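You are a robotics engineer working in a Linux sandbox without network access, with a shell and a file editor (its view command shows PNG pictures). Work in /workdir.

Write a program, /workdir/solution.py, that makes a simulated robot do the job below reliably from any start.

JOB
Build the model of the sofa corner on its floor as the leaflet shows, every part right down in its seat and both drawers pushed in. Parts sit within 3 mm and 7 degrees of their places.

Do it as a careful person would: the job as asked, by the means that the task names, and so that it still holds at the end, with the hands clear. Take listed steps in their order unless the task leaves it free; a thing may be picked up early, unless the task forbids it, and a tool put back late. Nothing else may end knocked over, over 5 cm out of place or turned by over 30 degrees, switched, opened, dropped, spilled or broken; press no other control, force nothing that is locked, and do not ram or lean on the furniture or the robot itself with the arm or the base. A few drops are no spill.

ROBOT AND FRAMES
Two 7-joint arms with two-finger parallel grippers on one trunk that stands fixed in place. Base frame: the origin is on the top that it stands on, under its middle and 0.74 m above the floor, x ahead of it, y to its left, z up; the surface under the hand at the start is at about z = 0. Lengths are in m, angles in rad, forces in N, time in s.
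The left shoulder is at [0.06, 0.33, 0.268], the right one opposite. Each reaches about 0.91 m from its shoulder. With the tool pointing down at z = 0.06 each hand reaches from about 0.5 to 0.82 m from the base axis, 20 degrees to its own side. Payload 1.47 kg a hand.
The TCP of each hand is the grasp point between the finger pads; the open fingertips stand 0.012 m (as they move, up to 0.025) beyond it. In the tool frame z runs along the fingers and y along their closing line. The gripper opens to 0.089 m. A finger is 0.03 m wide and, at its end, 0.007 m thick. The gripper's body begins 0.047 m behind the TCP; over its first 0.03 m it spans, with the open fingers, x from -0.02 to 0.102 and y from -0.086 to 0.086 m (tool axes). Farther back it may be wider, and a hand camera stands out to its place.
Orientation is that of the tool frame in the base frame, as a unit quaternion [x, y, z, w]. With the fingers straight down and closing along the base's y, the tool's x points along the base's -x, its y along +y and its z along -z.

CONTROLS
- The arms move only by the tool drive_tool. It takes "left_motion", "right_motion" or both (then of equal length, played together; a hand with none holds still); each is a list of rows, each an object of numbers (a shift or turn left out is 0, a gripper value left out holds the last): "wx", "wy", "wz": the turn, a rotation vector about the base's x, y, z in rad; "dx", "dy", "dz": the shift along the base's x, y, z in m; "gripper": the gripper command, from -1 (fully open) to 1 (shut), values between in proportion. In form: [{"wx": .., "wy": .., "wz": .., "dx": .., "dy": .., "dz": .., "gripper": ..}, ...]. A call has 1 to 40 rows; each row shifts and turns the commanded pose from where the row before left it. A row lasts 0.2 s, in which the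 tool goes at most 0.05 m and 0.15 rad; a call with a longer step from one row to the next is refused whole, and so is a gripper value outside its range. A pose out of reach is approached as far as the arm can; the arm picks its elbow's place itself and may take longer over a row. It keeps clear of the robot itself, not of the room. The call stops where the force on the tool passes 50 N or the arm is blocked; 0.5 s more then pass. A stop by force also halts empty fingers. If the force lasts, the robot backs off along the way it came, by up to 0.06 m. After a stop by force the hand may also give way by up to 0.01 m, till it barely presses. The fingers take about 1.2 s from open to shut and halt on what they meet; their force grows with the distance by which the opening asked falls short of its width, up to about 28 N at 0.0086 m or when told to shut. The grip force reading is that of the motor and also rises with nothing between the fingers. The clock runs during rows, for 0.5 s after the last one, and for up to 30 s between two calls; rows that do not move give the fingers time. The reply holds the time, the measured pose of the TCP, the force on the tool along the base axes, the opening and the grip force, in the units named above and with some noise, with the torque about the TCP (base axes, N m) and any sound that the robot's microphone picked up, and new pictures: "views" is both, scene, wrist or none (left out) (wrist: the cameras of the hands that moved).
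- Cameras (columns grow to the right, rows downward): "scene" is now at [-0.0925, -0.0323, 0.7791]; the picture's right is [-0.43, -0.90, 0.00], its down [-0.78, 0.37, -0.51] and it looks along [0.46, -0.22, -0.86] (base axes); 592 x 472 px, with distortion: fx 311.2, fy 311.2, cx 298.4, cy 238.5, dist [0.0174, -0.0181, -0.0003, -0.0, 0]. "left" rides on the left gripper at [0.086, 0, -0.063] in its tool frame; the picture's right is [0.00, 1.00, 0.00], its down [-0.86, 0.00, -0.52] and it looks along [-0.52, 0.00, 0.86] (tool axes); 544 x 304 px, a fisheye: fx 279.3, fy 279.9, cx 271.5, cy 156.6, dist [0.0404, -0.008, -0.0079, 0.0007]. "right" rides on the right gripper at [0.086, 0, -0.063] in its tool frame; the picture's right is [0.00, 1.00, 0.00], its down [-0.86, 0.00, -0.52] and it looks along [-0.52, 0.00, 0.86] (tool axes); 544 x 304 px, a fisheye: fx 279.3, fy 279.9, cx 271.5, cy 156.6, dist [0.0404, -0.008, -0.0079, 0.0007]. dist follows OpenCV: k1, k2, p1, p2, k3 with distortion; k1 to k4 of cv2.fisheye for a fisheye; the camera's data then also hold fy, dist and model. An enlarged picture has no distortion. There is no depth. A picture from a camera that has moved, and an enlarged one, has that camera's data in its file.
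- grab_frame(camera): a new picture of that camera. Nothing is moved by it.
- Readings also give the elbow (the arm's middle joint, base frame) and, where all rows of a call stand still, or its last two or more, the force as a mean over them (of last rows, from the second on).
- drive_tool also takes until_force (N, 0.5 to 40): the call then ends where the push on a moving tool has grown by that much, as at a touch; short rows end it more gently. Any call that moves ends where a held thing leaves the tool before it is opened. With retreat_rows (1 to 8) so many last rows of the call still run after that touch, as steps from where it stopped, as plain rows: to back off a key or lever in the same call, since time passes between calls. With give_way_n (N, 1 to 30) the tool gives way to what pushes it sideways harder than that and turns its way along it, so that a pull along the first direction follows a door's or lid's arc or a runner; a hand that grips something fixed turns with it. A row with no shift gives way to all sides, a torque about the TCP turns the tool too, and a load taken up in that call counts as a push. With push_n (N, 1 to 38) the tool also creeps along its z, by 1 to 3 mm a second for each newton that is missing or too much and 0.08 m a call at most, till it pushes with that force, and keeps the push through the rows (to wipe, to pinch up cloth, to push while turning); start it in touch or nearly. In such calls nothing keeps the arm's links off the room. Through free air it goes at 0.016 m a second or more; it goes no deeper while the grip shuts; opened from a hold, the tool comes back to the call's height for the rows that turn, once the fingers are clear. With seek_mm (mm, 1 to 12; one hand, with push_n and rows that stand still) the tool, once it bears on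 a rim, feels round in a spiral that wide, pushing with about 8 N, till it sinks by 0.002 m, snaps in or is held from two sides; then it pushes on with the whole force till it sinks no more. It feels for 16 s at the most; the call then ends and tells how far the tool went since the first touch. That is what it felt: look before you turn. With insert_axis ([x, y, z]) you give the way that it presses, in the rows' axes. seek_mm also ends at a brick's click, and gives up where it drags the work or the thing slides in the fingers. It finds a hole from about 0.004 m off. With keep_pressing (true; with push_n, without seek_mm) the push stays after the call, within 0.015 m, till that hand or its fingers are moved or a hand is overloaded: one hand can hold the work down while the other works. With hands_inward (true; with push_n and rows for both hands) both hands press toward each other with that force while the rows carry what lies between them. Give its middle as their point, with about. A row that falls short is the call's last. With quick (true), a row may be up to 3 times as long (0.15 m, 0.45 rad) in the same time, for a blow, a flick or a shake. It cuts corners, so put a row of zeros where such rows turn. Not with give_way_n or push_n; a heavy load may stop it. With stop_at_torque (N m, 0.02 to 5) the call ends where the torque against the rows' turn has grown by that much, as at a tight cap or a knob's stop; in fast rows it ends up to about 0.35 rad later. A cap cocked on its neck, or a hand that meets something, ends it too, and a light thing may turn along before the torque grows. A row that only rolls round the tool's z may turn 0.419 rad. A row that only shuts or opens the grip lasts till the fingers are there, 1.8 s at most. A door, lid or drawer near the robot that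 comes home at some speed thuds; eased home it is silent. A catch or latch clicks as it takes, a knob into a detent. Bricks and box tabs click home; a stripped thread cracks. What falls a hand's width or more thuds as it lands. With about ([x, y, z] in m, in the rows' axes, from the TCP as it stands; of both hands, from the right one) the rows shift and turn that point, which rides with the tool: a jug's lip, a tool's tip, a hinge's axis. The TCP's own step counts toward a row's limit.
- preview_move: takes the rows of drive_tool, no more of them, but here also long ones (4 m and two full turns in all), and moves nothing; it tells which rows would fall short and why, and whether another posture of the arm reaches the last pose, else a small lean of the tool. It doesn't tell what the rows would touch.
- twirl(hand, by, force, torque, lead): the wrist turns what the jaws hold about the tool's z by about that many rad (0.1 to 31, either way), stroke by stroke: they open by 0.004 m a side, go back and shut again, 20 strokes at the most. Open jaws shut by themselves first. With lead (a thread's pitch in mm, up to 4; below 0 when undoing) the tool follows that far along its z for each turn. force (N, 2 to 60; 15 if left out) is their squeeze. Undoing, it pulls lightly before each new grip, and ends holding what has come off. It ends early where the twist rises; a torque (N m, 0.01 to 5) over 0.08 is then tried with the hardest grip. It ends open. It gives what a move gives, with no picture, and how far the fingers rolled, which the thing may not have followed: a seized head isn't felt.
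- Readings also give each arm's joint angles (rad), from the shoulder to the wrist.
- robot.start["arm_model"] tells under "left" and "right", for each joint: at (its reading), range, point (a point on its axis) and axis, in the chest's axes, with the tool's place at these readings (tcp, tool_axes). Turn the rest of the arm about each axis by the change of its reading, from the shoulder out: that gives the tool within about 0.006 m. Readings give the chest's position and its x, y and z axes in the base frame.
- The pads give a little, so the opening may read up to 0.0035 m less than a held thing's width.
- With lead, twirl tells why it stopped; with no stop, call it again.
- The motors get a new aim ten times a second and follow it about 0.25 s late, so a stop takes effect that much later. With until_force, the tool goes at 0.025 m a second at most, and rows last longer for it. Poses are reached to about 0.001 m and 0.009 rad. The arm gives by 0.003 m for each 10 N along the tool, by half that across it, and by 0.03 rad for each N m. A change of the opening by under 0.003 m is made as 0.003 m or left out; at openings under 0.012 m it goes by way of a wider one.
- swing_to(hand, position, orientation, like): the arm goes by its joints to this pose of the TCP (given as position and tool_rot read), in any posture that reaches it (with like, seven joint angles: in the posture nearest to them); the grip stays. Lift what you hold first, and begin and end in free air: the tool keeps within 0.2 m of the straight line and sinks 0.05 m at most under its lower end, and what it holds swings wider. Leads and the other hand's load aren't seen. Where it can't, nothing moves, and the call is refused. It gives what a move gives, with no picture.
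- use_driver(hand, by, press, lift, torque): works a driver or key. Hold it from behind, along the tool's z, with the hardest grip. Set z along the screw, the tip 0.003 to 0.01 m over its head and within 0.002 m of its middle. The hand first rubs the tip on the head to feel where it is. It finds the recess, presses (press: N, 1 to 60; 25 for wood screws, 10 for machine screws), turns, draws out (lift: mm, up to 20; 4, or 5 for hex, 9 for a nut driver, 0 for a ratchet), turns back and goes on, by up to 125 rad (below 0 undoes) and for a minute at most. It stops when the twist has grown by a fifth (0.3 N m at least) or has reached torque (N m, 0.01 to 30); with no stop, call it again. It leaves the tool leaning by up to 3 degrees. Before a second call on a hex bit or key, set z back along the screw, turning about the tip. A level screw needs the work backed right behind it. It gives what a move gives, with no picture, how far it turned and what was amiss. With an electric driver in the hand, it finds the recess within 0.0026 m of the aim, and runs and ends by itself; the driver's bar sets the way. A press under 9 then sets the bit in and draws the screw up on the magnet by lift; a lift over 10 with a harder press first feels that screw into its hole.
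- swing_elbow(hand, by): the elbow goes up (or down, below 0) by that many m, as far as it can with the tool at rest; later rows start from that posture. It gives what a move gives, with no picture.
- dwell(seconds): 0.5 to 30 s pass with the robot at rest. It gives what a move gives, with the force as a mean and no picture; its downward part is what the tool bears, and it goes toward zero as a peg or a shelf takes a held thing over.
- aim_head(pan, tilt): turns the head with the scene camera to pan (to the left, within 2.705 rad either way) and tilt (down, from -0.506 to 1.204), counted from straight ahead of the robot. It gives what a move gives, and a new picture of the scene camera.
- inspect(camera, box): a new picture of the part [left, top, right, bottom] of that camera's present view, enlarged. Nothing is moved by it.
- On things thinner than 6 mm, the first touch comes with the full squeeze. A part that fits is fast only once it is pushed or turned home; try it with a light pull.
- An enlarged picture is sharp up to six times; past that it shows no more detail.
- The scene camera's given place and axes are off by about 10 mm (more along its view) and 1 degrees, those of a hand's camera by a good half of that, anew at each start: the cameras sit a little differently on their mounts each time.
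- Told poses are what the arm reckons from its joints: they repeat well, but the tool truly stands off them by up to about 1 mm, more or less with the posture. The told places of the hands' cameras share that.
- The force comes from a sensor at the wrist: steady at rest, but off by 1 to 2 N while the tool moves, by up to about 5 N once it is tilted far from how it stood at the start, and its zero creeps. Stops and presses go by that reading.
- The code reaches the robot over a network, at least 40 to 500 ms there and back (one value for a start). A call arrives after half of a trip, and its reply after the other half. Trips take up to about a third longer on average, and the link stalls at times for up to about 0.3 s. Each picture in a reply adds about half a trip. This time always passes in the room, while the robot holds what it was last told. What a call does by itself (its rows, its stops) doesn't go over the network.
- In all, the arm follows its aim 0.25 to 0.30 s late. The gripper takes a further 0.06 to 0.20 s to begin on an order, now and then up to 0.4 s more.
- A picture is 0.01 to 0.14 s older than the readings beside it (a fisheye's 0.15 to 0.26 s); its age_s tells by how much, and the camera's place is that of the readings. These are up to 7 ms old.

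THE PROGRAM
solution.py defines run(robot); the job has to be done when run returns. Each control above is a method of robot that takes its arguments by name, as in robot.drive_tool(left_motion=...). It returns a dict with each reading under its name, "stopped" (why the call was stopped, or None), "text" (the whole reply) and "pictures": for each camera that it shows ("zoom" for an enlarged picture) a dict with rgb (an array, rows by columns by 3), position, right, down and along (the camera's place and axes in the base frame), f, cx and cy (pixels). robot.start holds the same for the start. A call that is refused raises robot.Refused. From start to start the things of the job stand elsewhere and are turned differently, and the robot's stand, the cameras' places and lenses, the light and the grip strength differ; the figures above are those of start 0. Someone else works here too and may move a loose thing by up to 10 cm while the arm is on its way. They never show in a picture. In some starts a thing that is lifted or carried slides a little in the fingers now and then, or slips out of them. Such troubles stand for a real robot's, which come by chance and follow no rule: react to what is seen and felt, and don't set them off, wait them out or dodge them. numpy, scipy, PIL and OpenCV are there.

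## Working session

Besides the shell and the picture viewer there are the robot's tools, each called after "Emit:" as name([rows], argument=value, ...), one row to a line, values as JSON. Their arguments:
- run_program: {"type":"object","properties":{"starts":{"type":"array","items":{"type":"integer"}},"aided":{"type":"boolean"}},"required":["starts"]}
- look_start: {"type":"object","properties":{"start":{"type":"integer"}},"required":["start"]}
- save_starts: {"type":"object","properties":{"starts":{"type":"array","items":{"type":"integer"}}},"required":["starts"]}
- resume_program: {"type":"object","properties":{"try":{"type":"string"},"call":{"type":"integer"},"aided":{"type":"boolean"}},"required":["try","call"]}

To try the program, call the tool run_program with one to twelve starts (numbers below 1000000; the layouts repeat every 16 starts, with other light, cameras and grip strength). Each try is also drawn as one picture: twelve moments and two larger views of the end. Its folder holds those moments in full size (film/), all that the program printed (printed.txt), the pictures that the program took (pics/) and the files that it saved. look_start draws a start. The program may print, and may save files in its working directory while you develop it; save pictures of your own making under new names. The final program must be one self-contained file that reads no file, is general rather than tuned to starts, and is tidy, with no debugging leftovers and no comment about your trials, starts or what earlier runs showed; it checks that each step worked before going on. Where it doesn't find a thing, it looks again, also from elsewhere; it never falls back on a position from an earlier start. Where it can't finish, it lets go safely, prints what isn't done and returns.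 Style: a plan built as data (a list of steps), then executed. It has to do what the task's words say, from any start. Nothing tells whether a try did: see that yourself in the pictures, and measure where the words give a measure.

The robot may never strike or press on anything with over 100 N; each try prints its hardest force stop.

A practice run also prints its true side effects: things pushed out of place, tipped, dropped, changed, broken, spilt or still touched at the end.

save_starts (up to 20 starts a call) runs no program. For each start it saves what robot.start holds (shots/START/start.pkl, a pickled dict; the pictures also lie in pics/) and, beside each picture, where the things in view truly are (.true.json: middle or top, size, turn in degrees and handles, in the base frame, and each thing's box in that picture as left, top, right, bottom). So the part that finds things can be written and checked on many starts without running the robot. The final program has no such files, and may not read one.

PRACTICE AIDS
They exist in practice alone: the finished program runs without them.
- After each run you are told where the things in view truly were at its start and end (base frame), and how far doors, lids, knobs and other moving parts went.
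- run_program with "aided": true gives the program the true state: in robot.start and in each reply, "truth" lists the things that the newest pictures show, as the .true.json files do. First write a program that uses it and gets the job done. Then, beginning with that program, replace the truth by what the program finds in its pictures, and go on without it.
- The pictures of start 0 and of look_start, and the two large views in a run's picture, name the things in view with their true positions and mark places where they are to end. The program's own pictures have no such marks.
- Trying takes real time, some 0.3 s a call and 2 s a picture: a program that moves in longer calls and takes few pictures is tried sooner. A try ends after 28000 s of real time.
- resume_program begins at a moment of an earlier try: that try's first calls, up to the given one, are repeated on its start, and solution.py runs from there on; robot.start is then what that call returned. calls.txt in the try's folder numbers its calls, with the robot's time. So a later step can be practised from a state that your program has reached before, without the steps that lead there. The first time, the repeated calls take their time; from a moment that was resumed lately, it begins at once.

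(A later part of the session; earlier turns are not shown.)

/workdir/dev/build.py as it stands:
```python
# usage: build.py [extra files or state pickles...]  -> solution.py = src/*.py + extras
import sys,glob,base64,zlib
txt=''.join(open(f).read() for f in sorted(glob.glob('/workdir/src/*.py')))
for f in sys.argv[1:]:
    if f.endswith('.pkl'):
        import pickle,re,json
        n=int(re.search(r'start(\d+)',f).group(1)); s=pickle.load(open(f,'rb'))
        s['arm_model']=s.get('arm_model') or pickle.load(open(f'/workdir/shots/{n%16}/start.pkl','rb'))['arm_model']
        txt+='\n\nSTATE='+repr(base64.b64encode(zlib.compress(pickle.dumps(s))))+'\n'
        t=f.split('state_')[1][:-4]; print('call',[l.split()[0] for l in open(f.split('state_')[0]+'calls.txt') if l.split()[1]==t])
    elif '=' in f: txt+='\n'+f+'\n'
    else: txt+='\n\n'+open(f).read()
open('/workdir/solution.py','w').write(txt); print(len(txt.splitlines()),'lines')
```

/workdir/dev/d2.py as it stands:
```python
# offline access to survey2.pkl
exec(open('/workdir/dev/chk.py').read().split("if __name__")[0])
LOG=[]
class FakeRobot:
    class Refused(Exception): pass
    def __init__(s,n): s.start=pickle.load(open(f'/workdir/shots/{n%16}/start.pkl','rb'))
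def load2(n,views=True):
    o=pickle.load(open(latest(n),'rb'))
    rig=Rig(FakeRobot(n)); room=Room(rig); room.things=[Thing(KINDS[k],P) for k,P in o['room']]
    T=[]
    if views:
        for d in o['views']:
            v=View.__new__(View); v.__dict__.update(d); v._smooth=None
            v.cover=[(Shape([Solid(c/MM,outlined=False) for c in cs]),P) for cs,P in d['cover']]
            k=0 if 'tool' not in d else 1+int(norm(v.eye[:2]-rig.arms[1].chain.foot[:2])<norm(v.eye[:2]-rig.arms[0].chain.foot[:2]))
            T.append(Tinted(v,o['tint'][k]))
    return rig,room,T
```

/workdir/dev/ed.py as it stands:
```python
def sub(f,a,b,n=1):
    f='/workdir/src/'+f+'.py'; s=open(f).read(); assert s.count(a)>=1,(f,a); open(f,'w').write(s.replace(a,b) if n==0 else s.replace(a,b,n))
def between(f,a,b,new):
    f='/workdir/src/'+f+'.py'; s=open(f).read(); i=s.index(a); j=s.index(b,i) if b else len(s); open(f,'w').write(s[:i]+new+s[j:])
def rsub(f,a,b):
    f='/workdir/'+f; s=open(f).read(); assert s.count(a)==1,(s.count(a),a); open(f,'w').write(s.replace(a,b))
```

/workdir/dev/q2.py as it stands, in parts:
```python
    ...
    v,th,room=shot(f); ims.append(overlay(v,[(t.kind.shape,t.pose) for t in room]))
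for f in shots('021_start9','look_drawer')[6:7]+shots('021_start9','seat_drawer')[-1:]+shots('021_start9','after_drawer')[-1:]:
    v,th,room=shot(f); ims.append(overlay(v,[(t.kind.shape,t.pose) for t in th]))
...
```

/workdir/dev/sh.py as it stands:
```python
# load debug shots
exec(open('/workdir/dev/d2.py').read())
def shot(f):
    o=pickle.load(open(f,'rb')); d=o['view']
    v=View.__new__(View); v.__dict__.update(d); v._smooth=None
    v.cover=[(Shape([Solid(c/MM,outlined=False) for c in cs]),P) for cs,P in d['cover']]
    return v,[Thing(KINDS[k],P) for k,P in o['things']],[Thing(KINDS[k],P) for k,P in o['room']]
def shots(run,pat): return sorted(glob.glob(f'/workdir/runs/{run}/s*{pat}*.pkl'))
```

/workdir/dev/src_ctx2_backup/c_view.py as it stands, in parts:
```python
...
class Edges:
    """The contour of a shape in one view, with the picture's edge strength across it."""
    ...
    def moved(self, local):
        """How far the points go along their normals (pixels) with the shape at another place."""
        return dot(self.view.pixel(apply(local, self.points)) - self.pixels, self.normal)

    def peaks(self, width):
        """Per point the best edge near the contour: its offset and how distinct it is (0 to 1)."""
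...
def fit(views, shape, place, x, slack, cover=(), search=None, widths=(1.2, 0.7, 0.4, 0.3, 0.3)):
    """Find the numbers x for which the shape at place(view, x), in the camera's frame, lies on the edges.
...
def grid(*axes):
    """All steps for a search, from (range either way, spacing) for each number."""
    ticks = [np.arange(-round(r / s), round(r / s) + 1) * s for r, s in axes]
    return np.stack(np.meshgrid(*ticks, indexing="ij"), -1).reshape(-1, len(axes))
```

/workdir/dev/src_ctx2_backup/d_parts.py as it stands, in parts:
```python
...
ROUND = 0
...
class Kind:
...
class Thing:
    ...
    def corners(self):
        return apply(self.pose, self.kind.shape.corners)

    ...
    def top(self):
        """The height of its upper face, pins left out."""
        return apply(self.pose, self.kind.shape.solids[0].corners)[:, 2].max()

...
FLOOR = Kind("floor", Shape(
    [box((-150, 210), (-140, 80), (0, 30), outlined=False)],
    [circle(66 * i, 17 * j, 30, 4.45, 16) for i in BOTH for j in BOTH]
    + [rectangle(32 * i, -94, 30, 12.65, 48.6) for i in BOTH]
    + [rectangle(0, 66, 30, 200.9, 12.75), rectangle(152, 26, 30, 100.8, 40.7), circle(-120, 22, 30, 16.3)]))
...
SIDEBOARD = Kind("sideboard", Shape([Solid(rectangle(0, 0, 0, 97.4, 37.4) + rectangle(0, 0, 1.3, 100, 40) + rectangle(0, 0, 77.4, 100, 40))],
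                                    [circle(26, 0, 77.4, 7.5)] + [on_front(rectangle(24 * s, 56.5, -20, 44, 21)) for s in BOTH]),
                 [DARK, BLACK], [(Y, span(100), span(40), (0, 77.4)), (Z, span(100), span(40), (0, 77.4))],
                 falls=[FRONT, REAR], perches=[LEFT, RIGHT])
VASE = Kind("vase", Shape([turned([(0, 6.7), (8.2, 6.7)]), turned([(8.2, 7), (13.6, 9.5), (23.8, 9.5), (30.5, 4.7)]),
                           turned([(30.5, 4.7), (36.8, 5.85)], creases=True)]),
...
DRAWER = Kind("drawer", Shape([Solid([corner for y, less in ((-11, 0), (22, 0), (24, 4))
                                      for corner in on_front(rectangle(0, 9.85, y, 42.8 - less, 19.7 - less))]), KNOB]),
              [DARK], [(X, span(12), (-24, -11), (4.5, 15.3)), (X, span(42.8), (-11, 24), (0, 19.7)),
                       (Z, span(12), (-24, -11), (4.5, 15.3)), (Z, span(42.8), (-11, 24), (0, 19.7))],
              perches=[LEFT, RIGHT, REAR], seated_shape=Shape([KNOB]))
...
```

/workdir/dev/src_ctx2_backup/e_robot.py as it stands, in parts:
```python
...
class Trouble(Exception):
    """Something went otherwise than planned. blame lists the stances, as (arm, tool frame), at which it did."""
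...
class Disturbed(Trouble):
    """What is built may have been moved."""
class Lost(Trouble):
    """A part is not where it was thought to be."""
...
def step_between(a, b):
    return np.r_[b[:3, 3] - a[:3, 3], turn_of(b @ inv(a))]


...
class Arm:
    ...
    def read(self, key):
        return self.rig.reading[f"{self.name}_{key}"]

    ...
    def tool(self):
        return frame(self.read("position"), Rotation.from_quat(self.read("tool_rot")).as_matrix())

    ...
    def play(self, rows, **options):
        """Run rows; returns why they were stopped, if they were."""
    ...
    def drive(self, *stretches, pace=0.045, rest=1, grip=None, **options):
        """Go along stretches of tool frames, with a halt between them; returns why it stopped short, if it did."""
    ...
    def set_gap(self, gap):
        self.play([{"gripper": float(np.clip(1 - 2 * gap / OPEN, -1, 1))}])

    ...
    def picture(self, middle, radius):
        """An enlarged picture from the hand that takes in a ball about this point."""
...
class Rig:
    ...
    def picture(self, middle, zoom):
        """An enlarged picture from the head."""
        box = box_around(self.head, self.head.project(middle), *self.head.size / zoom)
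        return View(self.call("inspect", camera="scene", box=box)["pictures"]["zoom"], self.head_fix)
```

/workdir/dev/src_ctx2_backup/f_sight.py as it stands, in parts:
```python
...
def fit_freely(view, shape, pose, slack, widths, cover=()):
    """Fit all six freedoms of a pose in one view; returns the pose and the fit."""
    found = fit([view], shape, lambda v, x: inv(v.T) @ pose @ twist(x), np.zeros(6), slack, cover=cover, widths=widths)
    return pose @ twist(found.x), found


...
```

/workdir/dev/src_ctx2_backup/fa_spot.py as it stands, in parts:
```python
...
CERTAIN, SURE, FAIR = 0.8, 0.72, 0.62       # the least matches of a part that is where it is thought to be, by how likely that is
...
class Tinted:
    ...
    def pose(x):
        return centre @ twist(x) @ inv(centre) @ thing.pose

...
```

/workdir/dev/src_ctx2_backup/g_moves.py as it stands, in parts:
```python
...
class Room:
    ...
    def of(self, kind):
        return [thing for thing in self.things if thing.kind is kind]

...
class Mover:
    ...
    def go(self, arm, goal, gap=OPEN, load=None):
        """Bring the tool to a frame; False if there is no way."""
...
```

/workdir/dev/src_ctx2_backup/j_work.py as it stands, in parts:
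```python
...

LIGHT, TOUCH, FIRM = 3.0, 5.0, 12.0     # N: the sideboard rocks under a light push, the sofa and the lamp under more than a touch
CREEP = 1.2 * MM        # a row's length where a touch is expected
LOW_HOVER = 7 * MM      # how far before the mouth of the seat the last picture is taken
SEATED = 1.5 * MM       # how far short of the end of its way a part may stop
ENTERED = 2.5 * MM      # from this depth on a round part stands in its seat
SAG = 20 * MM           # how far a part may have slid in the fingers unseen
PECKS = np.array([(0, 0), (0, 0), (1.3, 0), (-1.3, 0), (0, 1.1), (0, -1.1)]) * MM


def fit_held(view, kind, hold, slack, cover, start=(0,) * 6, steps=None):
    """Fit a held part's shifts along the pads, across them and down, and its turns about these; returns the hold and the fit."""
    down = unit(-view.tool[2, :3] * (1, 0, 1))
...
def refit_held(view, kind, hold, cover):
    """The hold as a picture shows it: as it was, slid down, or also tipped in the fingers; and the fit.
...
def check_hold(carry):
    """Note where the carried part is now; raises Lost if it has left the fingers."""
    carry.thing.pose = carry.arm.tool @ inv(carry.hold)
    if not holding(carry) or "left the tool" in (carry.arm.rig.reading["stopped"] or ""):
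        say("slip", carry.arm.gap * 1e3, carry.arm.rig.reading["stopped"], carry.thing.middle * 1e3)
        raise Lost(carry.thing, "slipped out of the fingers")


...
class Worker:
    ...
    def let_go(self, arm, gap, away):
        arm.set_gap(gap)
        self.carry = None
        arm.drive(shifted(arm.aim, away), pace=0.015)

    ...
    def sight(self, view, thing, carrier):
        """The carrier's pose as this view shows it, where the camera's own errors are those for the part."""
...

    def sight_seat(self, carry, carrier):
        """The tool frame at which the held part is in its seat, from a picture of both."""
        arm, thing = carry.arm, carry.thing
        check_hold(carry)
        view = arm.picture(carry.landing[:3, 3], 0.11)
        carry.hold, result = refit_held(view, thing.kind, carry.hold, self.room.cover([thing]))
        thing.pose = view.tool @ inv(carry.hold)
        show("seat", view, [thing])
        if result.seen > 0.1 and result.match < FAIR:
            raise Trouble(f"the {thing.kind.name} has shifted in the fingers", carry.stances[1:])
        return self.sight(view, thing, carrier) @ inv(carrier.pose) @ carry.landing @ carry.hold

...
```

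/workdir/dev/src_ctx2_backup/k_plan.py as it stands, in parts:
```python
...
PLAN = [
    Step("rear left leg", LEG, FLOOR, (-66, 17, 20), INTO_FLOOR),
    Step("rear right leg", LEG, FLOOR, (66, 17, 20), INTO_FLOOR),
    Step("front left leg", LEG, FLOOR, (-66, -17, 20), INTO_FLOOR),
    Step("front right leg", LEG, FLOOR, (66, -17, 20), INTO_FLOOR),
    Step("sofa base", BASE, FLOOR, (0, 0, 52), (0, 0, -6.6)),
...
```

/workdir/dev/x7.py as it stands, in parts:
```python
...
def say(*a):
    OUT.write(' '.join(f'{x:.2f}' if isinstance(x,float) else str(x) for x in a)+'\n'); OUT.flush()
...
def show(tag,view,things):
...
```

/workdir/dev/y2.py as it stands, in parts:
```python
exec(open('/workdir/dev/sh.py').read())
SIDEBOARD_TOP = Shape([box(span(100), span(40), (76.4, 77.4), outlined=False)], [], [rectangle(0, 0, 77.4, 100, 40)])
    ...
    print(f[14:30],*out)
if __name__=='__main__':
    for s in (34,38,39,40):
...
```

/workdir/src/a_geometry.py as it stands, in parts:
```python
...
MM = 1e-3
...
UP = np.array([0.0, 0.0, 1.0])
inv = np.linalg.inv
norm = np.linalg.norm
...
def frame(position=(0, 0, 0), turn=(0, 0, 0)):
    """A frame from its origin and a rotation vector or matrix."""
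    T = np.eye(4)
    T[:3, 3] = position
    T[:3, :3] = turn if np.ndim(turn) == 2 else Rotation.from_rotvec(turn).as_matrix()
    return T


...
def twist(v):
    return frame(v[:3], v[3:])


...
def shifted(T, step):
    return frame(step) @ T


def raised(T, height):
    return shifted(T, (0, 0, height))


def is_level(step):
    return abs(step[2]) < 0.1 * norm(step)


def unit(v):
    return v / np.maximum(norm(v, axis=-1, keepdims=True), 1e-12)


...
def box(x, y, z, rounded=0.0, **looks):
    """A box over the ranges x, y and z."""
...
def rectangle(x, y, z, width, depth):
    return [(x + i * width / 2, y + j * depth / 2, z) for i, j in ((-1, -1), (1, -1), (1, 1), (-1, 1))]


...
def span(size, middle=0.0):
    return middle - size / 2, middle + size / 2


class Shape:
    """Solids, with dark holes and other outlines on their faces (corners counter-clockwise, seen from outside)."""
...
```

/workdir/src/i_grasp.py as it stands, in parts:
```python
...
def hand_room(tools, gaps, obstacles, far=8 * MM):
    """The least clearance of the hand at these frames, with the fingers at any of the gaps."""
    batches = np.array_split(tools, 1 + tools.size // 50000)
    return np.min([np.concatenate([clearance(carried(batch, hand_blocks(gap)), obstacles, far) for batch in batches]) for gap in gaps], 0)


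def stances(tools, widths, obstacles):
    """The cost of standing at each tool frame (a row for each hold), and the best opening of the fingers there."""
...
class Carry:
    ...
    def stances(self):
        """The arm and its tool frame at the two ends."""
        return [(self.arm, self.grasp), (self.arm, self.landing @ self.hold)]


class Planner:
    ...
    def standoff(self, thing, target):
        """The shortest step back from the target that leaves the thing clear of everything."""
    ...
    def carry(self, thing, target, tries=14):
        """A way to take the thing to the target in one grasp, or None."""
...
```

View /workdir/pics/m.png

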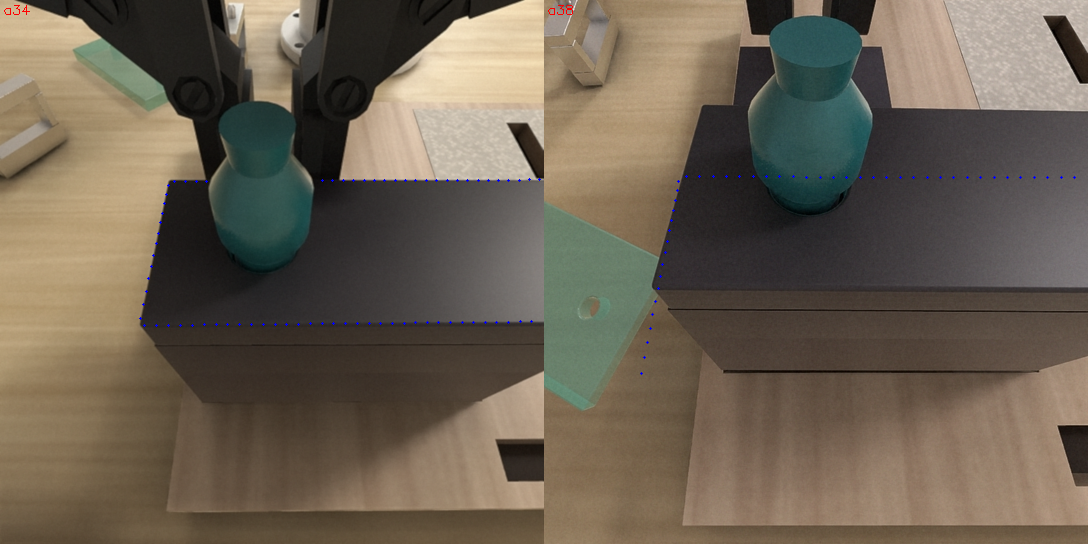

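```bash
cd /workdir && cat > dev/y3.py <<'E'
exec(open('/workdir/dev/sh.py').read())
def edge(x0,y0,x1,y1):
    s=Shape([box(span(100), span(40), (76.4, 77.4), outlined=False)], [], [rectangle(0, 0, 77.4, 100, 40)])
    return s
TOPS=Shape([box(span(100), span(40), (76.4, 77.4), outlined=False)], [], [rectangle(0, 0, 77.4, 100, 40)])
def sides(f):
    view,things,R=shot(f)
    floor=[t for t in R if t.kind is FLOOR][0]; sb=[t for t in R if t.kind is SIDEBOARD][0]
    cover=[(t.kind.shape,t.pose) for t in R if t.kind not in (FLOOR,SIDEBOARD,DRAWER)]
    steps=grid((2.5*MM,0.5*MM),(7*MM,0.5*MM),*[(0,1)]*3,(0.01,0.01))
    r=fit([view],TOPS,lambda v,x:inv(v.T)@sb.pose@twist(x),np.zeros(6),np.array([1.5,4,0.05,2,2,10])*MM,cover,(steps,9*MM,0.4*MM),(0.9,0.9))
    p=sb.pose@twist(r.x)
    e=Edges(view,TOPS,inv(view.T)@p,0.003,cover); off,cl=e.peaks(1.2*MM*e.scale)
    out=[]
    for ax,sg in ((0,-1),(0,1),(1,-1),(1,1)):
        m=(np.abs(e.points[:,ax]-sg*(0.05,0.02)[ax])<1e-5)&(cl>0.6)
        d=np.zeros(3); d[ax]=sg*1e-3
        rate=e.moved(inv(view.T)@p@frame(d))
        out.append(np.median(off[m]/rate[m])+r.x[ax]*sg*1e3 if m.sum()>5 else np.nan)
    return np.array(out),p,things,sb,view
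if __name__=='__main__':
    for pat in ('after_vase','after_drawer','after_sideboard'):
        A=[]
        for f in sorted(glob.glob(f'runs/04[01]_start*/s*{pat}.pkl')):
            try: o,*_,view=sides(f)
            except Exception as ex: continue
            A.append((100+o[0]+o[1],40+o[2]+o[3]))
        A=np.array(A); print(pat,np.nanmedian(A,0),np.isfinite(A).sum(0),np.sort(A[:,0][np.isfinite(A[:,0])]))
    for f in sorted(glob.glob(f'runs/041_start*/s*rock*.pkl')):
        o,p,things,sb,view=sides(f); d=(inv(sb.pose)@things[-1].pose)[:3,3]*1e3
        left=d[0]<0; edge=(50+o[0]) if left else (50+o[1])
        print(f[14:21],'L' if left else 'R','%.2f'%(edge-abs(d[0])),'%.0f'%(d[1]+44),end=' | ')
E
python dev/y3.py
```

```text
after_vase [99.99 39.22] [22 22] [ 99.37  99.56  99.69  99.75  99.78  99.83  99.89  99.9   99.94  99.95  99.98 100.   100.04 100.05 100.07 100.1  100.11 100.12 100.14 100.2  100.31 100.58]
after_drawer [99.62 39.96] [10 22] [ 99.5   99.5   99.59  99.61  99.62  99.62  99.78  99.79  99.9  100.05]
after_sideboard [100.02  39.76] [24 24] [ 99.3   99.34  99.37  99.45  99.48  99.54  99.56  99.65  99.72  99.93  99.97 100.01 100.03 100.03 100.04 100.09 100.14 100.15 100.38 100.42 100.45 100.45 100.47 100.63]
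33/s013 L 25.61 6 | 34/s013 L 26.31 7 | 34/s015 L 26.08 6 | 34/s017 L 26.43 3 | 34/s019 L 26.16 6 | 34/s062 L 26.01 6 | 34/s064 L 25.81 6 | 34/s066 L 25.73 6 | 34/s068 L 25.99 5 | 34/s070 L 26.42 6 | 34/s072 L 25.68 7 | 34/s074 L 26.29 7 | 34/s076 L 26.65 6 | 34/s078 L 26.34 6 | 34/s079 L 25.78 15 | 34/s080 L 25.85 24 | 34/s081 L 25.31 33 | 34/s082 L 25.98 38 | 34/s098 R 26.14 5 | 34/s100 R 25.92 6 | 34/s102 R 25.74 6 | 34/s104 R 26.48 6 | 34/s106 R 25.32 6 | 34/s108 R 26.30 7 | 34/s110 R 25.72 6 | 34/s112 R 26.12 6 | 34/s114 R 25.96 6 | 34/s115 R 25.83 14 | 34/s116 R 25.95 24 | 34/s117 R 26.03 33 | 34/s118 R 26.15 38 | 37/s013 L 25.21 5 | 37/s015 L 25.12 5 | 37/s017 L 26.06 4 | 37/s019 L 25.70 5 | 37/s021 L 26.27 4 | 38/s013 L 25.35 6 | 38/s015 L 25.90 5 | 38/s017 L 25.71 5 | 38/s019 L 25.81 5 | 38/s021 L 26.41 3 | 38/s023 L 25.14 5 | 38/s025 L 25.30 3 | 38/s027 L 25.87 6 | 38/s029 L 25.59 5 | 38/s030 L 25.32 13 | 38/s031 L 25.29 24 | 38/s032 L 25.32 32 | 38/s033 L 25.23 37 | 38/s041 R 26.11 6 | 38/s043 R 26.12 6 | 38/s045 R 25.73 5 | 38/s047 R 26.30 5 | 38/s049 R 25.39 5 | 38/s051 R 26.26 5 | 38/s053 R 26.33 5 | 38/s055 R 26.33 6 | 39/s026 L 26.10 5 | 39/s054 L 26.26 4 | 40/s017 L 24.96 5 | 
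```

```bash
cd /workdir && python - <<'E'
exec(open('/workdir/dev/ed.py').read())
sub('d_parts','''VASE = Kind("vase"''','''SIDEBOARD_TOP = Shape([box(span(100), span(40), (76.4, 77.4), outlined=False)], marks=[rectangle(0, 0, 77.4, 100, 40)])
VASE = Kind("vase"''')
sub('j_work','''PECKS = np.array([(0, 0), (0, 0), (1.3, 0), (-1.3, 0), (0, 1.1), (0, -1.1)]) * MM
''','''PECKS = np.array([(0, 0), (0, 0), (1.3, 0), (-1.3, 0), (0, 1.1), (0, -1.1)]) * MM
NOSED, BORNE = 5.5 * MM, 16 * MM        # how deep a drawer is past the rim of its opening, and where it rests in it unheld
HIGH, LOW = 0.6 * MM, -0.7 * MM         # how far off the middle of the opening a drawer enters, and leaves
ROCKED = 3.2 * MM       # how far the sideboard's top goes back at most under a drawer that enters
''')
sub('j_work','''LIGHT, TOUCH, FIRM = 3.0, 5.0, 12.0     # N: the sideboard rocks under a light push, the sofa and the lamp under more than a touch
''','''LIGHT, TOUCH, FIRM = 2.5, 5.0, 12.0     # N: the sofa and the lamp rock under more than a touch
''')
between('j_work','    def sight_seat(self, carry, carrier):',None,'''    def sight_held(self, carry):
        """A picture of the carried part and its seat, by which the hold is set right."""
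        arm, thing = carry.arm, carry.thing
        check_hold(carry)
        view = arm.picture(carry.landing[:3, 3], 0.11)
        carry.hold, result = refit_held(view, thing.kind, carry.hold, self.room.cover([thing]))
        thing.pose = view.tool @ inv(carry.hold)
        show("seat", view, [thing])
        if result.seen > 0.1 and result.match < FAIR:
            raise Trouble(f"the {thing.kind.name} has shifted in the fingers", carry.stances[1:])
        return view

    def sight_seat(self, carry, carrier):
        """The tool frame at which the held part is in its seat, from a picture of both."""
        return self.sight(self.sight_held(carry), carry.thing, carrier) @ inv(carrier.pose) @ carry.landing @ carry.hold

    def peck(self, carry, carrier, depth):
        """Lower the carried part into its seat, trying a little to each side if need be; False if it doesn't go in.

        A round part sinks home by itself once it has entered. It tips in the fingers when dragged, so only flat ones feel for the seat.
        """
        arm, goal = carry.arm, self.sight_seat(carry, carrier)
        if carry.standoff[2] > depth + LOW_HOVER + 6 * MM:
            arm.drive(raised(goal, carry.standoff[2] - 3 * MM), rest=0)
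            arm.drive(raised(goal, depth + LOW_HOVER), pace=0.005, rest=2, until_force=TOUCH)
            goal = self.sight_seat(carry, carrier)
        is_round, firm, sideways = carry.thing.kind.turns == ROUND, carrier.kind is FLOOR, unit(np.cross(UP, goal[:3, 1]))
        force = TOUCH if not firm else FIRM if is_round else (TOUCH + FIRM) / 2
        for count, aside in enumerate(PECKS):
            aim = shifted(goal, aside @ [sideways, np.cross(sideways, UP)])
            arm.drive(raised(aim, depth + 6 * MM), raised(aim, depth + 2.5 * MM))
            check_hold(carry)
            stopped = arm.drive(raised(aim, (-1.5 if firm else -3) * MM), pace=CREEP, rest=0, until_force=force)
            check_hold(carry)
            short = arm.tool[2, 3] - goal[2, 3]
            say("insert", bool(stopped), "short", short * 1e3, "off", step_between(goal, arm.tool) * 1e3, arm.force)
            if count and firm and not is_round and short > SEATED:
                arm.play([{}] * 2, push_n=10, seek_mm=3, insert_axis=[0, 0, -1])
                check_hold(carry)
                short = arm.tool[2, 3] - goal[2, 3]
                say("seek", step_between(goal, arm.tool) * 1e3, arm.rig.reading["stopped"])
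            if short < (depth - ENTERED if is_round else SEATED):
                return True
            arm.drive(raised(arm.aim, max(depth - short, 0) + LOW_HOVER), pace=0.004, rest=2)
            goal = self.sight_seat(carry, carrier)
        return False

    def lower_in(self, carry, carrier, depth):
        """Stand the carried part in its seat, and let go."""
        try:
            if not self.peck(carry, carrier, depth):
                carry.thing.doubt = True
                raise Disturbed(f"the {carry.thing.kind.name} doesn't go into its seat", carry.stances[1:])
        except Trouble:
            carry.arm.drive(raised(carry.landing, carry.standoff[2] + 5 * MM) @ carry.hold, pace=0.01)
            raise
        self.let_go(carry.arm, carry.release, 0.012 * UP)

    def sight_top(self, view, sideboard):
        """The sideboard's pose as the outline of its top shows it from close above, or None."""
        steps = grid((2.5 * MM, 0.5 * MM), (7 * MM, 0.5 * MM), *[(0, 1)] * 3, (0.01, 0.01))
        cover = [(thing.kind.shape, thing.pose) for thing in self.room.of(VASE)]
        result = fit([view], SIDEBOARD_TOP, lambda v, x: inv(v.T) @ sideboard.pose @ twist(x), np.zeros(6),
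                     np.array([1.5, 4, 0.1, 0.5, 0.5, 10]) * MM, cover, (steps, 9 * MM, 0.4 * MM), (0.7, 0.4, 0.4))
        say("top", result.x * 1e3, result.match, result.seen)
        show("top", view, [Thing(SIDEBOARD, sideboard.pose @ twist(result.x))])
        return sideboard.pose @ twist(result.x) if result.match > 0.5 else None

    def feel_height(self, carry, sideboard):
        """Set the height of a drawer in the hand right by a touch on the free half of the sideboard's top."""
        arm, start = carry.arm, carry.arm.aim
        on_top = raised(sideboard.pose @ frame((-24 * MM, -5.5 * MM, 0)), SIDEBOARD.shape.high[2]) @ carry.hold
        over = raised(on_top, 10 * MM)
        corner = raised(start, over[2, 3] - start[2, 3])
        arm.drive(corner, over, rest=0)
        touched = arm.drive(raised(on_top, -4 * MM), pace=CREEP, rest=0, until_force=LIGHT)
        check_hold(carry)
        rise = carry.thing.corners[:, 2].min() - sideboard.top
        say("touch", bool(touched), rise * 1e3)
        arm.drive(over, corner, raised(start, rise), rest=2)
        if not touched:
            raise Disturbed("the sideboard's top is not to be felt")
        carry.hold = raised(carry.hold, rise)

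    def nose_in(self, carry, sideboard, entry):
        """Bring the end of a held drawer into its opening; returns the tool frame at which the drawer is home.

        The sideboard is light enough to go along with a drawer that rubs in it. It then tips clear
        of one that enters a little high, and of one that leaves a little low.
        """
        arm, way = carry.arm, unit(entry)
        for aside in np.outer((0, 0, 0.7 * MM, -0.7 * MM), np.cross(way, UP)):
            self.sight_held(carry)
            self.feel_height(carry, sideboard)
            before = self.sight_top(self.sight_held(carry), sideboard)
            if before is None:
                break
            mouth = shifted(before @ inv(sideboard.pose) @ carry.landing @ carry.hold, aside - entry)
            arm.drive(shifted(mouth, HIGH * UP - 8 * MM * way), shifted(mouth, HIGH * UP - 3 * MM * way))
            stopped = arm.drive(shifted(mouth, HIGH * UP + NOSED * way), pace=CREEP, rest=2, until_force=LIGHT)
            check_hold(carry)
            after = self.sight_top(arm.picture(carry.landing[:3, 3], 0.11), sideboard)
            say("nose", bool(stopped), step_between(mouth, arm.tool) * 1e3, arm.force, after is not None and step_between(before, after)[:3] @ way * 1e3)
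            if not stopped and after is not None and step_between(before, after)[:3] @ way < ROCKED:
                return shifted(mouth, entry)
            back = (arm.tool[:3, 3] - mouth[:3, 3]) @ way - 1.2 * MM
            arm.drive([shifted(mouth, LOW * UP + back * way), shifted(mouth, LOW * UP - 0.012 * way)], pace=2 * MM, rest=2)
        raise Disturbed("the drawer doesn't go into the sideboard", carry.stances[1:])

    def slide_in(self, carry, sideboard, entry):
        """Slide a drawer in till it rests in the sideboard, let go, and push it home by its knob with the shut fingers."""
        arm, way = carry.arm, unit(entry)
        ahead = (carry.landing[:3, 3] - carry.thing.pose[:3, 3]) @ way
        home = self.nose_in(carry, sideboard, entry) if ahead > norm(entry) else shifted(arm.aim, ahead * way)
        if ahead > norm(entry) - BORNE:
            stopped = arm.drive([shifted(home, share * BORNE * way - entry - 0.2 * MM * UP) for share in (0.6, 1)], pace=CREEP, until_force=LIGHT)
            say("borne", bool(stopped), step_between(home, arm.tool) * 1e3, arm.force)
        backs = np.arange(0, 40, 0.5) * MM
        clear = hand_room(np.array([frame((0, -back, 0)) @ carry.hold for back in backs]), [0.0], DRAWER.blocks) > 0
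        behind = backs[clear.argmax()]
        self.let_go(arm, carry.release, -(behind + 4 * MM) * way)
        arm.set_gap(0.0)
        stopped = arm.drive(shifted(home, (2.5 * MM - behind) * way), pace=2 * MM, until_force=LIGHT)
        say("pushed", bool(stopped), behind * 1e3, step_between(home, arm.tool) * 1e3, arm.force)
        arm.drive(shifted(arm.aim, -0.012 * way), rest=0)

    def seat(self, carry, carrier, entry):
        """Put the carried part home and let go; its pose is then the one that a last picture shows."""
        arm, thing = carry.arm, carry.thing
        if is_level(entry):
            self.slide_in(carry, carrier, entry)
        else:
            self.lower_in(carry, carrier, norm(entry))
        thing.pose = carry.landing
        arm.drive(raised(arm.aim, 0.04), rest=2)
        view = arm.picture(thing.middle, max(thing.kind.shape.radius + 0.03, 0.09))
        error = self.sight(view, thing, self.room.floor) @ inv(self.room.floor.pose)
        cover = [(shape, error @ pose) for shape, pose in self.room.cover([thing])]
        slack = np.array([2, 2, 1, 20, 20, 1e-3 if thing.kind.turns == ROUND else 20]) * MM
        pose, result = fit_freely(view, thing.kind.seated_shape, error @ carry.landing, slack, (1.5, 1, 0.6, 0.4), cover)
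        say("after", result.x * 1e3, result.match, result.seen)
        show("after", view, [Thing(thing.kind, pose)])
        if result.match < SURE or result.seen < 0.1 or norm(result.x[:3]) > 2 * MM:
            raise Lost(thing, "is not clearly seen in its seat")
        thing.pose = inv(error) @ pose
''')
E
cat > dev/x14.py <<'E'
PLAN[:]=[s for s in PLAN if s.kind in (SIDEBOARD,VASE,DRAWER)]
E
python dev/build.py dev/x7.py dev/x14.py && python dev/names.py; cat src/fa_spot.py
```

```text
2652 lines
undefined {'STATE'}
unused ['run']


# ---------------------------------------------------------------------------
# Finding the parts by their colours and outlines
# ---------------------------------------------------------------------------

COARSE = 2
KIT_REACH = 0.68      # what lies farther from the floor than this is more likely somebody else's
CERTAIN, SURE, FAIR = 0.8, 0.72, 0.62       # the least matches of a part that is where it is thought to be, by how likely that is
CLOSING = (2, 1.3, 1, 0.8)      # mm: how far from an outline its edges are sought, in the rounds of a fit to several views
TINT_NOISE = np.array([0.03, 0.04, 0.25], np.float32)


def tints(colours):
    red, green, blue = np.moveaxis(np.log(colours + 8), -1, 0)
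    return np.stack([red - green, green - blue, green], -1)


def table_tint(views, floor):
    """The table's colour in one camera, from round the floor."""
    points = apply(floor, grid((0.3, 0.01), (0.2, 0.01), (0, 1)) + FLOOR.shape.middle * (1, 1, 0))
    found = []
    for view in views:
        pixels = view.project(points)
        keep = view.holds(pixels) & ~view.covered(points + 1 * MM * UP, [(FLOOR.shape, floor)])
        found.append(sample(view.smooth, pixels)[0][keep])
    return np.median(tints(np.vstack(found)), 0)


class Tinted:
    """A view at half size, as the difference of its colours from the bare table nearby."""

    def __init__(self, view, table):
        self.view, self.maps = view, {}
        tint = tints(view.smooth[::COARSE, ::COARSE]) - table.astype(np.float32)
        ground = 0
        for tolerance in (2.5, 1.2):
            bare = np.exp(-0.5 * (((tint - ground) / (tolerance * TINT_NOISE)) ** 2).sum(2, keepdims=True))
            ground = cv2.GaussianBlur(tint * bare, (0, 0), 10) / (cv2.GaussianBlur(bare, (0, 0), 10)[..., None] + 0.03)
        self.tint = (tint - ground * np.float32((1, 1, 0.5))) / TINT_NOISE

    def likeness(self, kind):
        """From 0 to 1, how much of each pixel has the colour of this kind."""
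        for colour in set(kind.colours) - set(self.maps):
            aim = np.float32(colour) / TINT_NOISE
            share = np.clip(self.tint @ aim / (aim @ aim), 0, 1.6)
            stray = norm(self.tint - share[..., None] * aim, axis=2) / (1.5 + 0.2 * share * norm(aim))
            self.maps[colour] = np.minimum(share, 1) * np.exp(-0.5 * stray ** 2)
        return np.max([self.maps[colour] for colour in kind.colours], 0)

    def on_level(self, pixels, z):
        """Where the lines of sight through these pixels of the half-size picture cross a height."""
        view = self.view
        rays = np.insert((np.atleast_2d(pixels) * COARSE - view.centre) / view.focal, 2, 1, 1) @ view.T[:3, :3].T
        return view.eye + rays * ((z - view.eye[2]) / np.minimum(rays[:, 2:], -0.05))

    def stencil(self, thing):
        """The thing's silhouette less a band round it, and the pixel of its corner."""
        outlines = [self.view.project(cloud) / COARSE for cloud in thing.coloured]
        corner = np.floor(np.vstack(outlines).min(0)).astype(int) - 4
        inside = np.zeros(np.clip(np.ceil(np.vstack(outlines).max(0)).astype(int) + 5 - corner, 1, 600)[::-1], np.uint8)
        for outline in outlines:
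            cv2.fillConvexPoly(inside, cv2.convexHull(np.round((outline - corner) * 8).astype(np.int32)), 1, shift=3)
        band = cv2.dilate(inside, np.ones((7, 7))) - inside
        return np.float32(inside / max(inside.sum(), 1) - band / max(band.sum(), 1)), corner

    def slide(self, thing, likeness, reach):
        """Slide the thing over its support, by up to reach pixels, to where its colour fills it best."""
        stencil, corner = self.stencil(thing)
        size = np.array(stencil.shape[::-1]) + 2 * reach
        patch = cv2.warpAffine(likeness, np.c_[np.eye(2), reach - corner], tuple(size), flags=cv2.INTER_NEAREST)
        _, score, _, place = cv2.minMaxLoc(cv2.matchTemplate(patch, stencil, cv2.TM_CCORR))
        pixel = self.view.project(thing.middle) / COARSE + place - reach
        return score, Thing(thing.kind, shifted(thing.pose, self.on_level(pixel, thing.middle[2])[0] - thing.middle))

    def patches(self, kind, z, cover):
        """Places at this height where the picture has a patch of the kind's colour."""
        likeness = self.likeness(kind)
        scale = self.view.focal[0] / COARSE / (1.3 * (self.view.eye[2] - z))
        size = max(1.0, 0.3 * scale * np.prod(kind.shape.high - kind.shape.low) ** (1 / 3))
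        blob = cv2.GaussianBlur(likeness, (0, 0), size) - cv2.GaussianBlur(likeness, (0, 0), 2.5 * size)
        peaks = np.argwhere((blob > 0.12) & (blob == cv2.dilate(blob, np.ones((int(4 * size) | 1,) * 2))))[:, ::-1]
        points = self.on_level(peaks, z)
        return points[self.view.holds(peaks * COARSE, 4) & in_reach(points) & ~self.view.covered(points, cover)]

    def contrast(self, thing, cover):
        """How much more of its colour lies inside the thing's outline than outside; None if too little is in view."""
        if not self.view.holds(self.view.project(thing.middle)):
            return None
        stencil, corner = self.stencil(thing)
        means, ground = [], FLOOR_TOP if thing.corners[:, 2].min() > FLOOR_TOP / 2 else 0.0
        for part, z, least in ((stencil > 0, thing.middle[2], 0.55), (stencil < 0, ground + 1 * MM, 0.25)):
            pixels = np.argwhere(part)[::1 + part.sum() // 200, ::-1] + corner
            free = self.view.holds(pixels * COARSE) & ~self.view.covered(self.on_level(pixels, z), cover)
            if free.sum() <= least * len(free):
                return None
            means.append(self.likeness(thing.kind)[tuple(pixels[free].T[::-1])].mean())
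        return means[0] - means[1]


def in_reach(points):
    return (points[..., 0] > -0.1) & (points[..., 0] < 0.75) & (np.abs(points[..., 1]) < 1.0)


def slid(pose, x):
    """The pose shifted over the table by x[0] and x[1], and turned on the spot by x[2]."""
    return frame(pose[:3, 3] + (x[0], x[1], 0), upright(0, 0, 0, x[2])[:3, :3] @ pose[:3, :3])


def look_alikes(thing, fallen):
    """The thing turned half round about those of its own axes for which only its holes tell the difference."""
    about, kind = frame(thing.kind.shape.middle), thing.kind
    axes = [Z] * (kind.turns == 1) + [Y, X][:1 + (kind.turns == 1)] * bool(fallen and kind.shape.holes and kind.grips)
    return [Thing(kind, thing.pose @ about @ frame(turn=np.pi * np.eye(3)[axis]) @ inv(about)) for axis in axes]


def spins_freely(thing):
    return thing.kind.turns == ROUND and abs(thing.pose[2, 2]) > 0.9


def refit(thing, views, cover, reach, turn, widths=(1.2, 0.7, 0.4, 0.3, 0.3)):
    """The thing where its edges fit these views, up to reach and turn from where it was thought to be; and the fit."""
    turn = 1e-6 if spins_freely(thing) else turn
    cell = reach / 8
    steps = grid((reach, cell), (reach, cell), (turn, max(cell / thing.kind.shape.radius, turn / 8)))
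    found = fit(views, thing.kind.shape, lambda v, x: inv(v.T) @ slid(thing.pose, x), np.zeros(3), [reach, reach, turn],
                cover=cover, search=(steps, 1.5 * reach + turn * thing.kind.shape.radius, 0.7 * cell), widths=widths)
    return Thing(thing.kind, slid(thing.pose, found.x)), found


def refit_freely(thing, views, cover, slack, widths, shape=None):
    """The thing with all six freedoms fitted, turned about its middle; and the fit."""
    centre = frame(thing.middle)

    def pose(x):
        return centre @ twist(x) @ inv(centre) @ thing.pose

    found = fit(views, shape or thing.kind.shape, lambda v, x: inv(v.T) @ pose(x), np.zeros(6), np.repeat(slack, 3), cover, widths=widths)
    return Thing(thing.kind, pose(found.x)), found


def find_at_seat(kind, seat, views, cover):
    """A part as these views show it in a seat or, if that is clearly more like them, caught on its way in; and the match."""
    thing, best = refit_freely(Thing(kind, seat.pose), views, cover, (2 * MM, 0.03), CLOSING, kind.seated_shape)
    say("at seat", kind.name, best.x * 1e3, best.match, best.seen)
    if best.match >= CERTAIN:
        return thing, best.match
    tip = 0.16 * (seat.entry[2] != 0)
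    slack = np.array([3 * MM, 3 * MM, 3 * MM, 0.1, 0.1, 1e-6 if kind.turns == ROUND else 0.05])
    steps = grid((2 * MM, 1 * MM), (2 * MM, 1 * MM), (3 * MM, 1 * MM), (tip / 2, 0.02), (tip / 2, 0.02), (0, 1))
    search, fits = (steps, 4 * MM + tip * kind.shape.radius, 0.8 * MM), []
    for back, (x, y) in itertools.product(np.arange(3 * MM, norm(seat.entry) + 3 * MM, 5 * MM), grid((tip, 0.16), (tip, 0.16))):
        start = shifted(seat.pose, -back * unit(seat.entry)) @ frame(turn=(x, y, 0))
        found = fit(views, kind.seated_shape, lambda v, x: inv(v.T) @ start @ twist(x), np.zeros(6), slack, cover, search, CLOSING[1:])
        fits.append((found, start @ twist(found.x)))
    found, pose = max(fits, key=lambda pair: pair[0].evidence)
    say("caught", step_between(seat.pose, pose) * 1e3, found.match)
    return (Thing(kind, pose), found.match) if found.match > best.match + 0.08 else (thing, best.match)


def proposals(kind, tinted, cover, supports):
    """Things of this kind, on the table or one of the supports, that would explain a patch of colour; with their scores."""
    found = []
    rests = kind.rests if supports else kind.rests[:1 + len(kind.falls)]
    for seen, support, rest in itertools.product(tinted, [None, *supports], rests):
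        model = Thing(kind, raised(rest, support.top if support else 0.0))
        likeness = seen.likeness(kind)
        sweep = 0 if spins_freely(model) else 360 if kind.turns != 2 or rest is not kind.rests[0] else 180
        for point in seen.patches(kind, model.middle[2], cover):
            if support and not support.lies_under(point):
                continue
            reach = int((0.8 if kind.mirrors else 0.5) * kind.shape.radius * seen.view.focal[0] / COARSE / norm(point - seen.view.eye)) + 3
            yaws = np.arange(0, sweep + 1, 10 if kind.shape.radius > 0.05 else 15) * DEG
            turned_ones = [Thing(kind, upright(0, 0, 0, yaw) @ model.pose) for yaw in yaws]
            found.append(max((seen.slide(Thing(kind, shifted(t.pose, point - t.middle)), likeness, reach) for t in turned_ones),
                             key=lambda pair: pair[0]))
    return sorted((pair for pair in found if pair[0] > 0.25), key=lambda pair: -pair[0])


def alike(a, b, reach, turn):
    """Whether two things of one kind stand much the same."""
    if norm(a.middle - b.middle) > reach:
        return False
    agree = dot(a.pose[:3, :3].T, b.pose[:3, :3].T)
    return agree[2] > np.cos(turn) and (a.kind.turns == ROUND or np.abs(agree).min() > np.cos(turn))


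def appraise(thing, tinted, cover, reach=10 * MM, fallen=False):
    """The thing fitted to the views that show it from different sides, and from 0 to 1 how well they bear it out."""
    showing, sides = [], []
    for seen in sorted(tinted, key=lambda t: norm(t.view.project(thing.middle) / t.view.size - 0.5)):
        side = unit(seen.view.eye - thing.middle)
        if len(showing) < 5 and all(side @ other < 0.995 for other in sides) and seen.contrast(thing, cover) is not None:
            showing.append(seen)
            sides.append(side)
    if not showing:
        return 0.0, thing
    views, widths = [seen.view for seen in showing], (2, 1.3, 1)
    fits = [refit(thing, views, cover, reach, 12 * DEG, widths)]
    fits += [refit(twin, views, cover, 3 * MM, 2 * DEG, widths) for twin in look_alikes(fits[0][0], fallen)]
    (thing, found), *rivals = sorted(fits, key=lambda pair: -pair[1].evidence)
    doubt = any(found.evidence - rival.evidence < 0.12 for _, rival in rivals)
    if rivals and fallen and found.evidence > 0.15: say("rivals", thing.kind.name, [(t.pose[2, :3].round(1).tolist(), round(f.evidence, 3)) for t, f in fits])
    if fallen and len(views) > 1 and found.match < 0.85:
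        leaning, better = refit_freely(thing, views, cover, (0.01, 0.4), (5, 4, 3, 2.5, *widths))
        if better.match > found.match + 0.12:
            thing, found = leaning, better
    thing.doubt, thing.fallen = doubt, fallen
    contrasts = [seen.contrast(thing, cover) or 0.0 for seen in showing]
    thing.info = ([round(float(c),2) for c in contrasts], round(float(found.match), 2)); thing.views=views
    return np.mean(np.clip([*contrasts, 0.2], 0, 0.6)) / 0.6 * found.match ** 2, thing


def discover(kind, count, tinted, room, fallen=False):
    """Add up to count things of this kind that the views show to the room."""
    cover, taken, tried, rated = room.cover(), room.filled(kind), [], []
    for _, thing in proposals(kind, tinted, cover, room.supports() if fallen else []):
        if len(tried) < 6 + 4 * count + 10 * fallen and not any(alike(thing, t, 7 * MM, 20 * DEG) for t in tried) \
                and clearance(thing.blocks, taken) > -8 * MM:
            tried.append(thing)
            merit, thing = appraise(thing, tinted, cover, fallen=fallen)
            aside = abs(apply(inv(room.floor.pose), thing.middle)[0])
            merit *= np.interp(aside, (KIT_REACH - 0.08, KIT_REACH), (1, 0.4)) * 0.7 ** max(room.times_lost(thing) - 1, 0)
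            rated += [(merit * (1.0 if thing.pose[2, 2] > 0.9 or fallen else 0.6), thing)] * bool(merit > 0.15)
    found = []
    LOG.append((kind, [r for r in rated if clearance(r[1].blocks, taken) > -3 * MM]))
    for _, thing in sorted(rated, key=lambda pair: -pair[0]):
        if len(found) < count and clearance(thing.blocks, room.filled(kind)) > -3 * MM:
            found.append(thing)
            room.things.append(thing)
    return found
```

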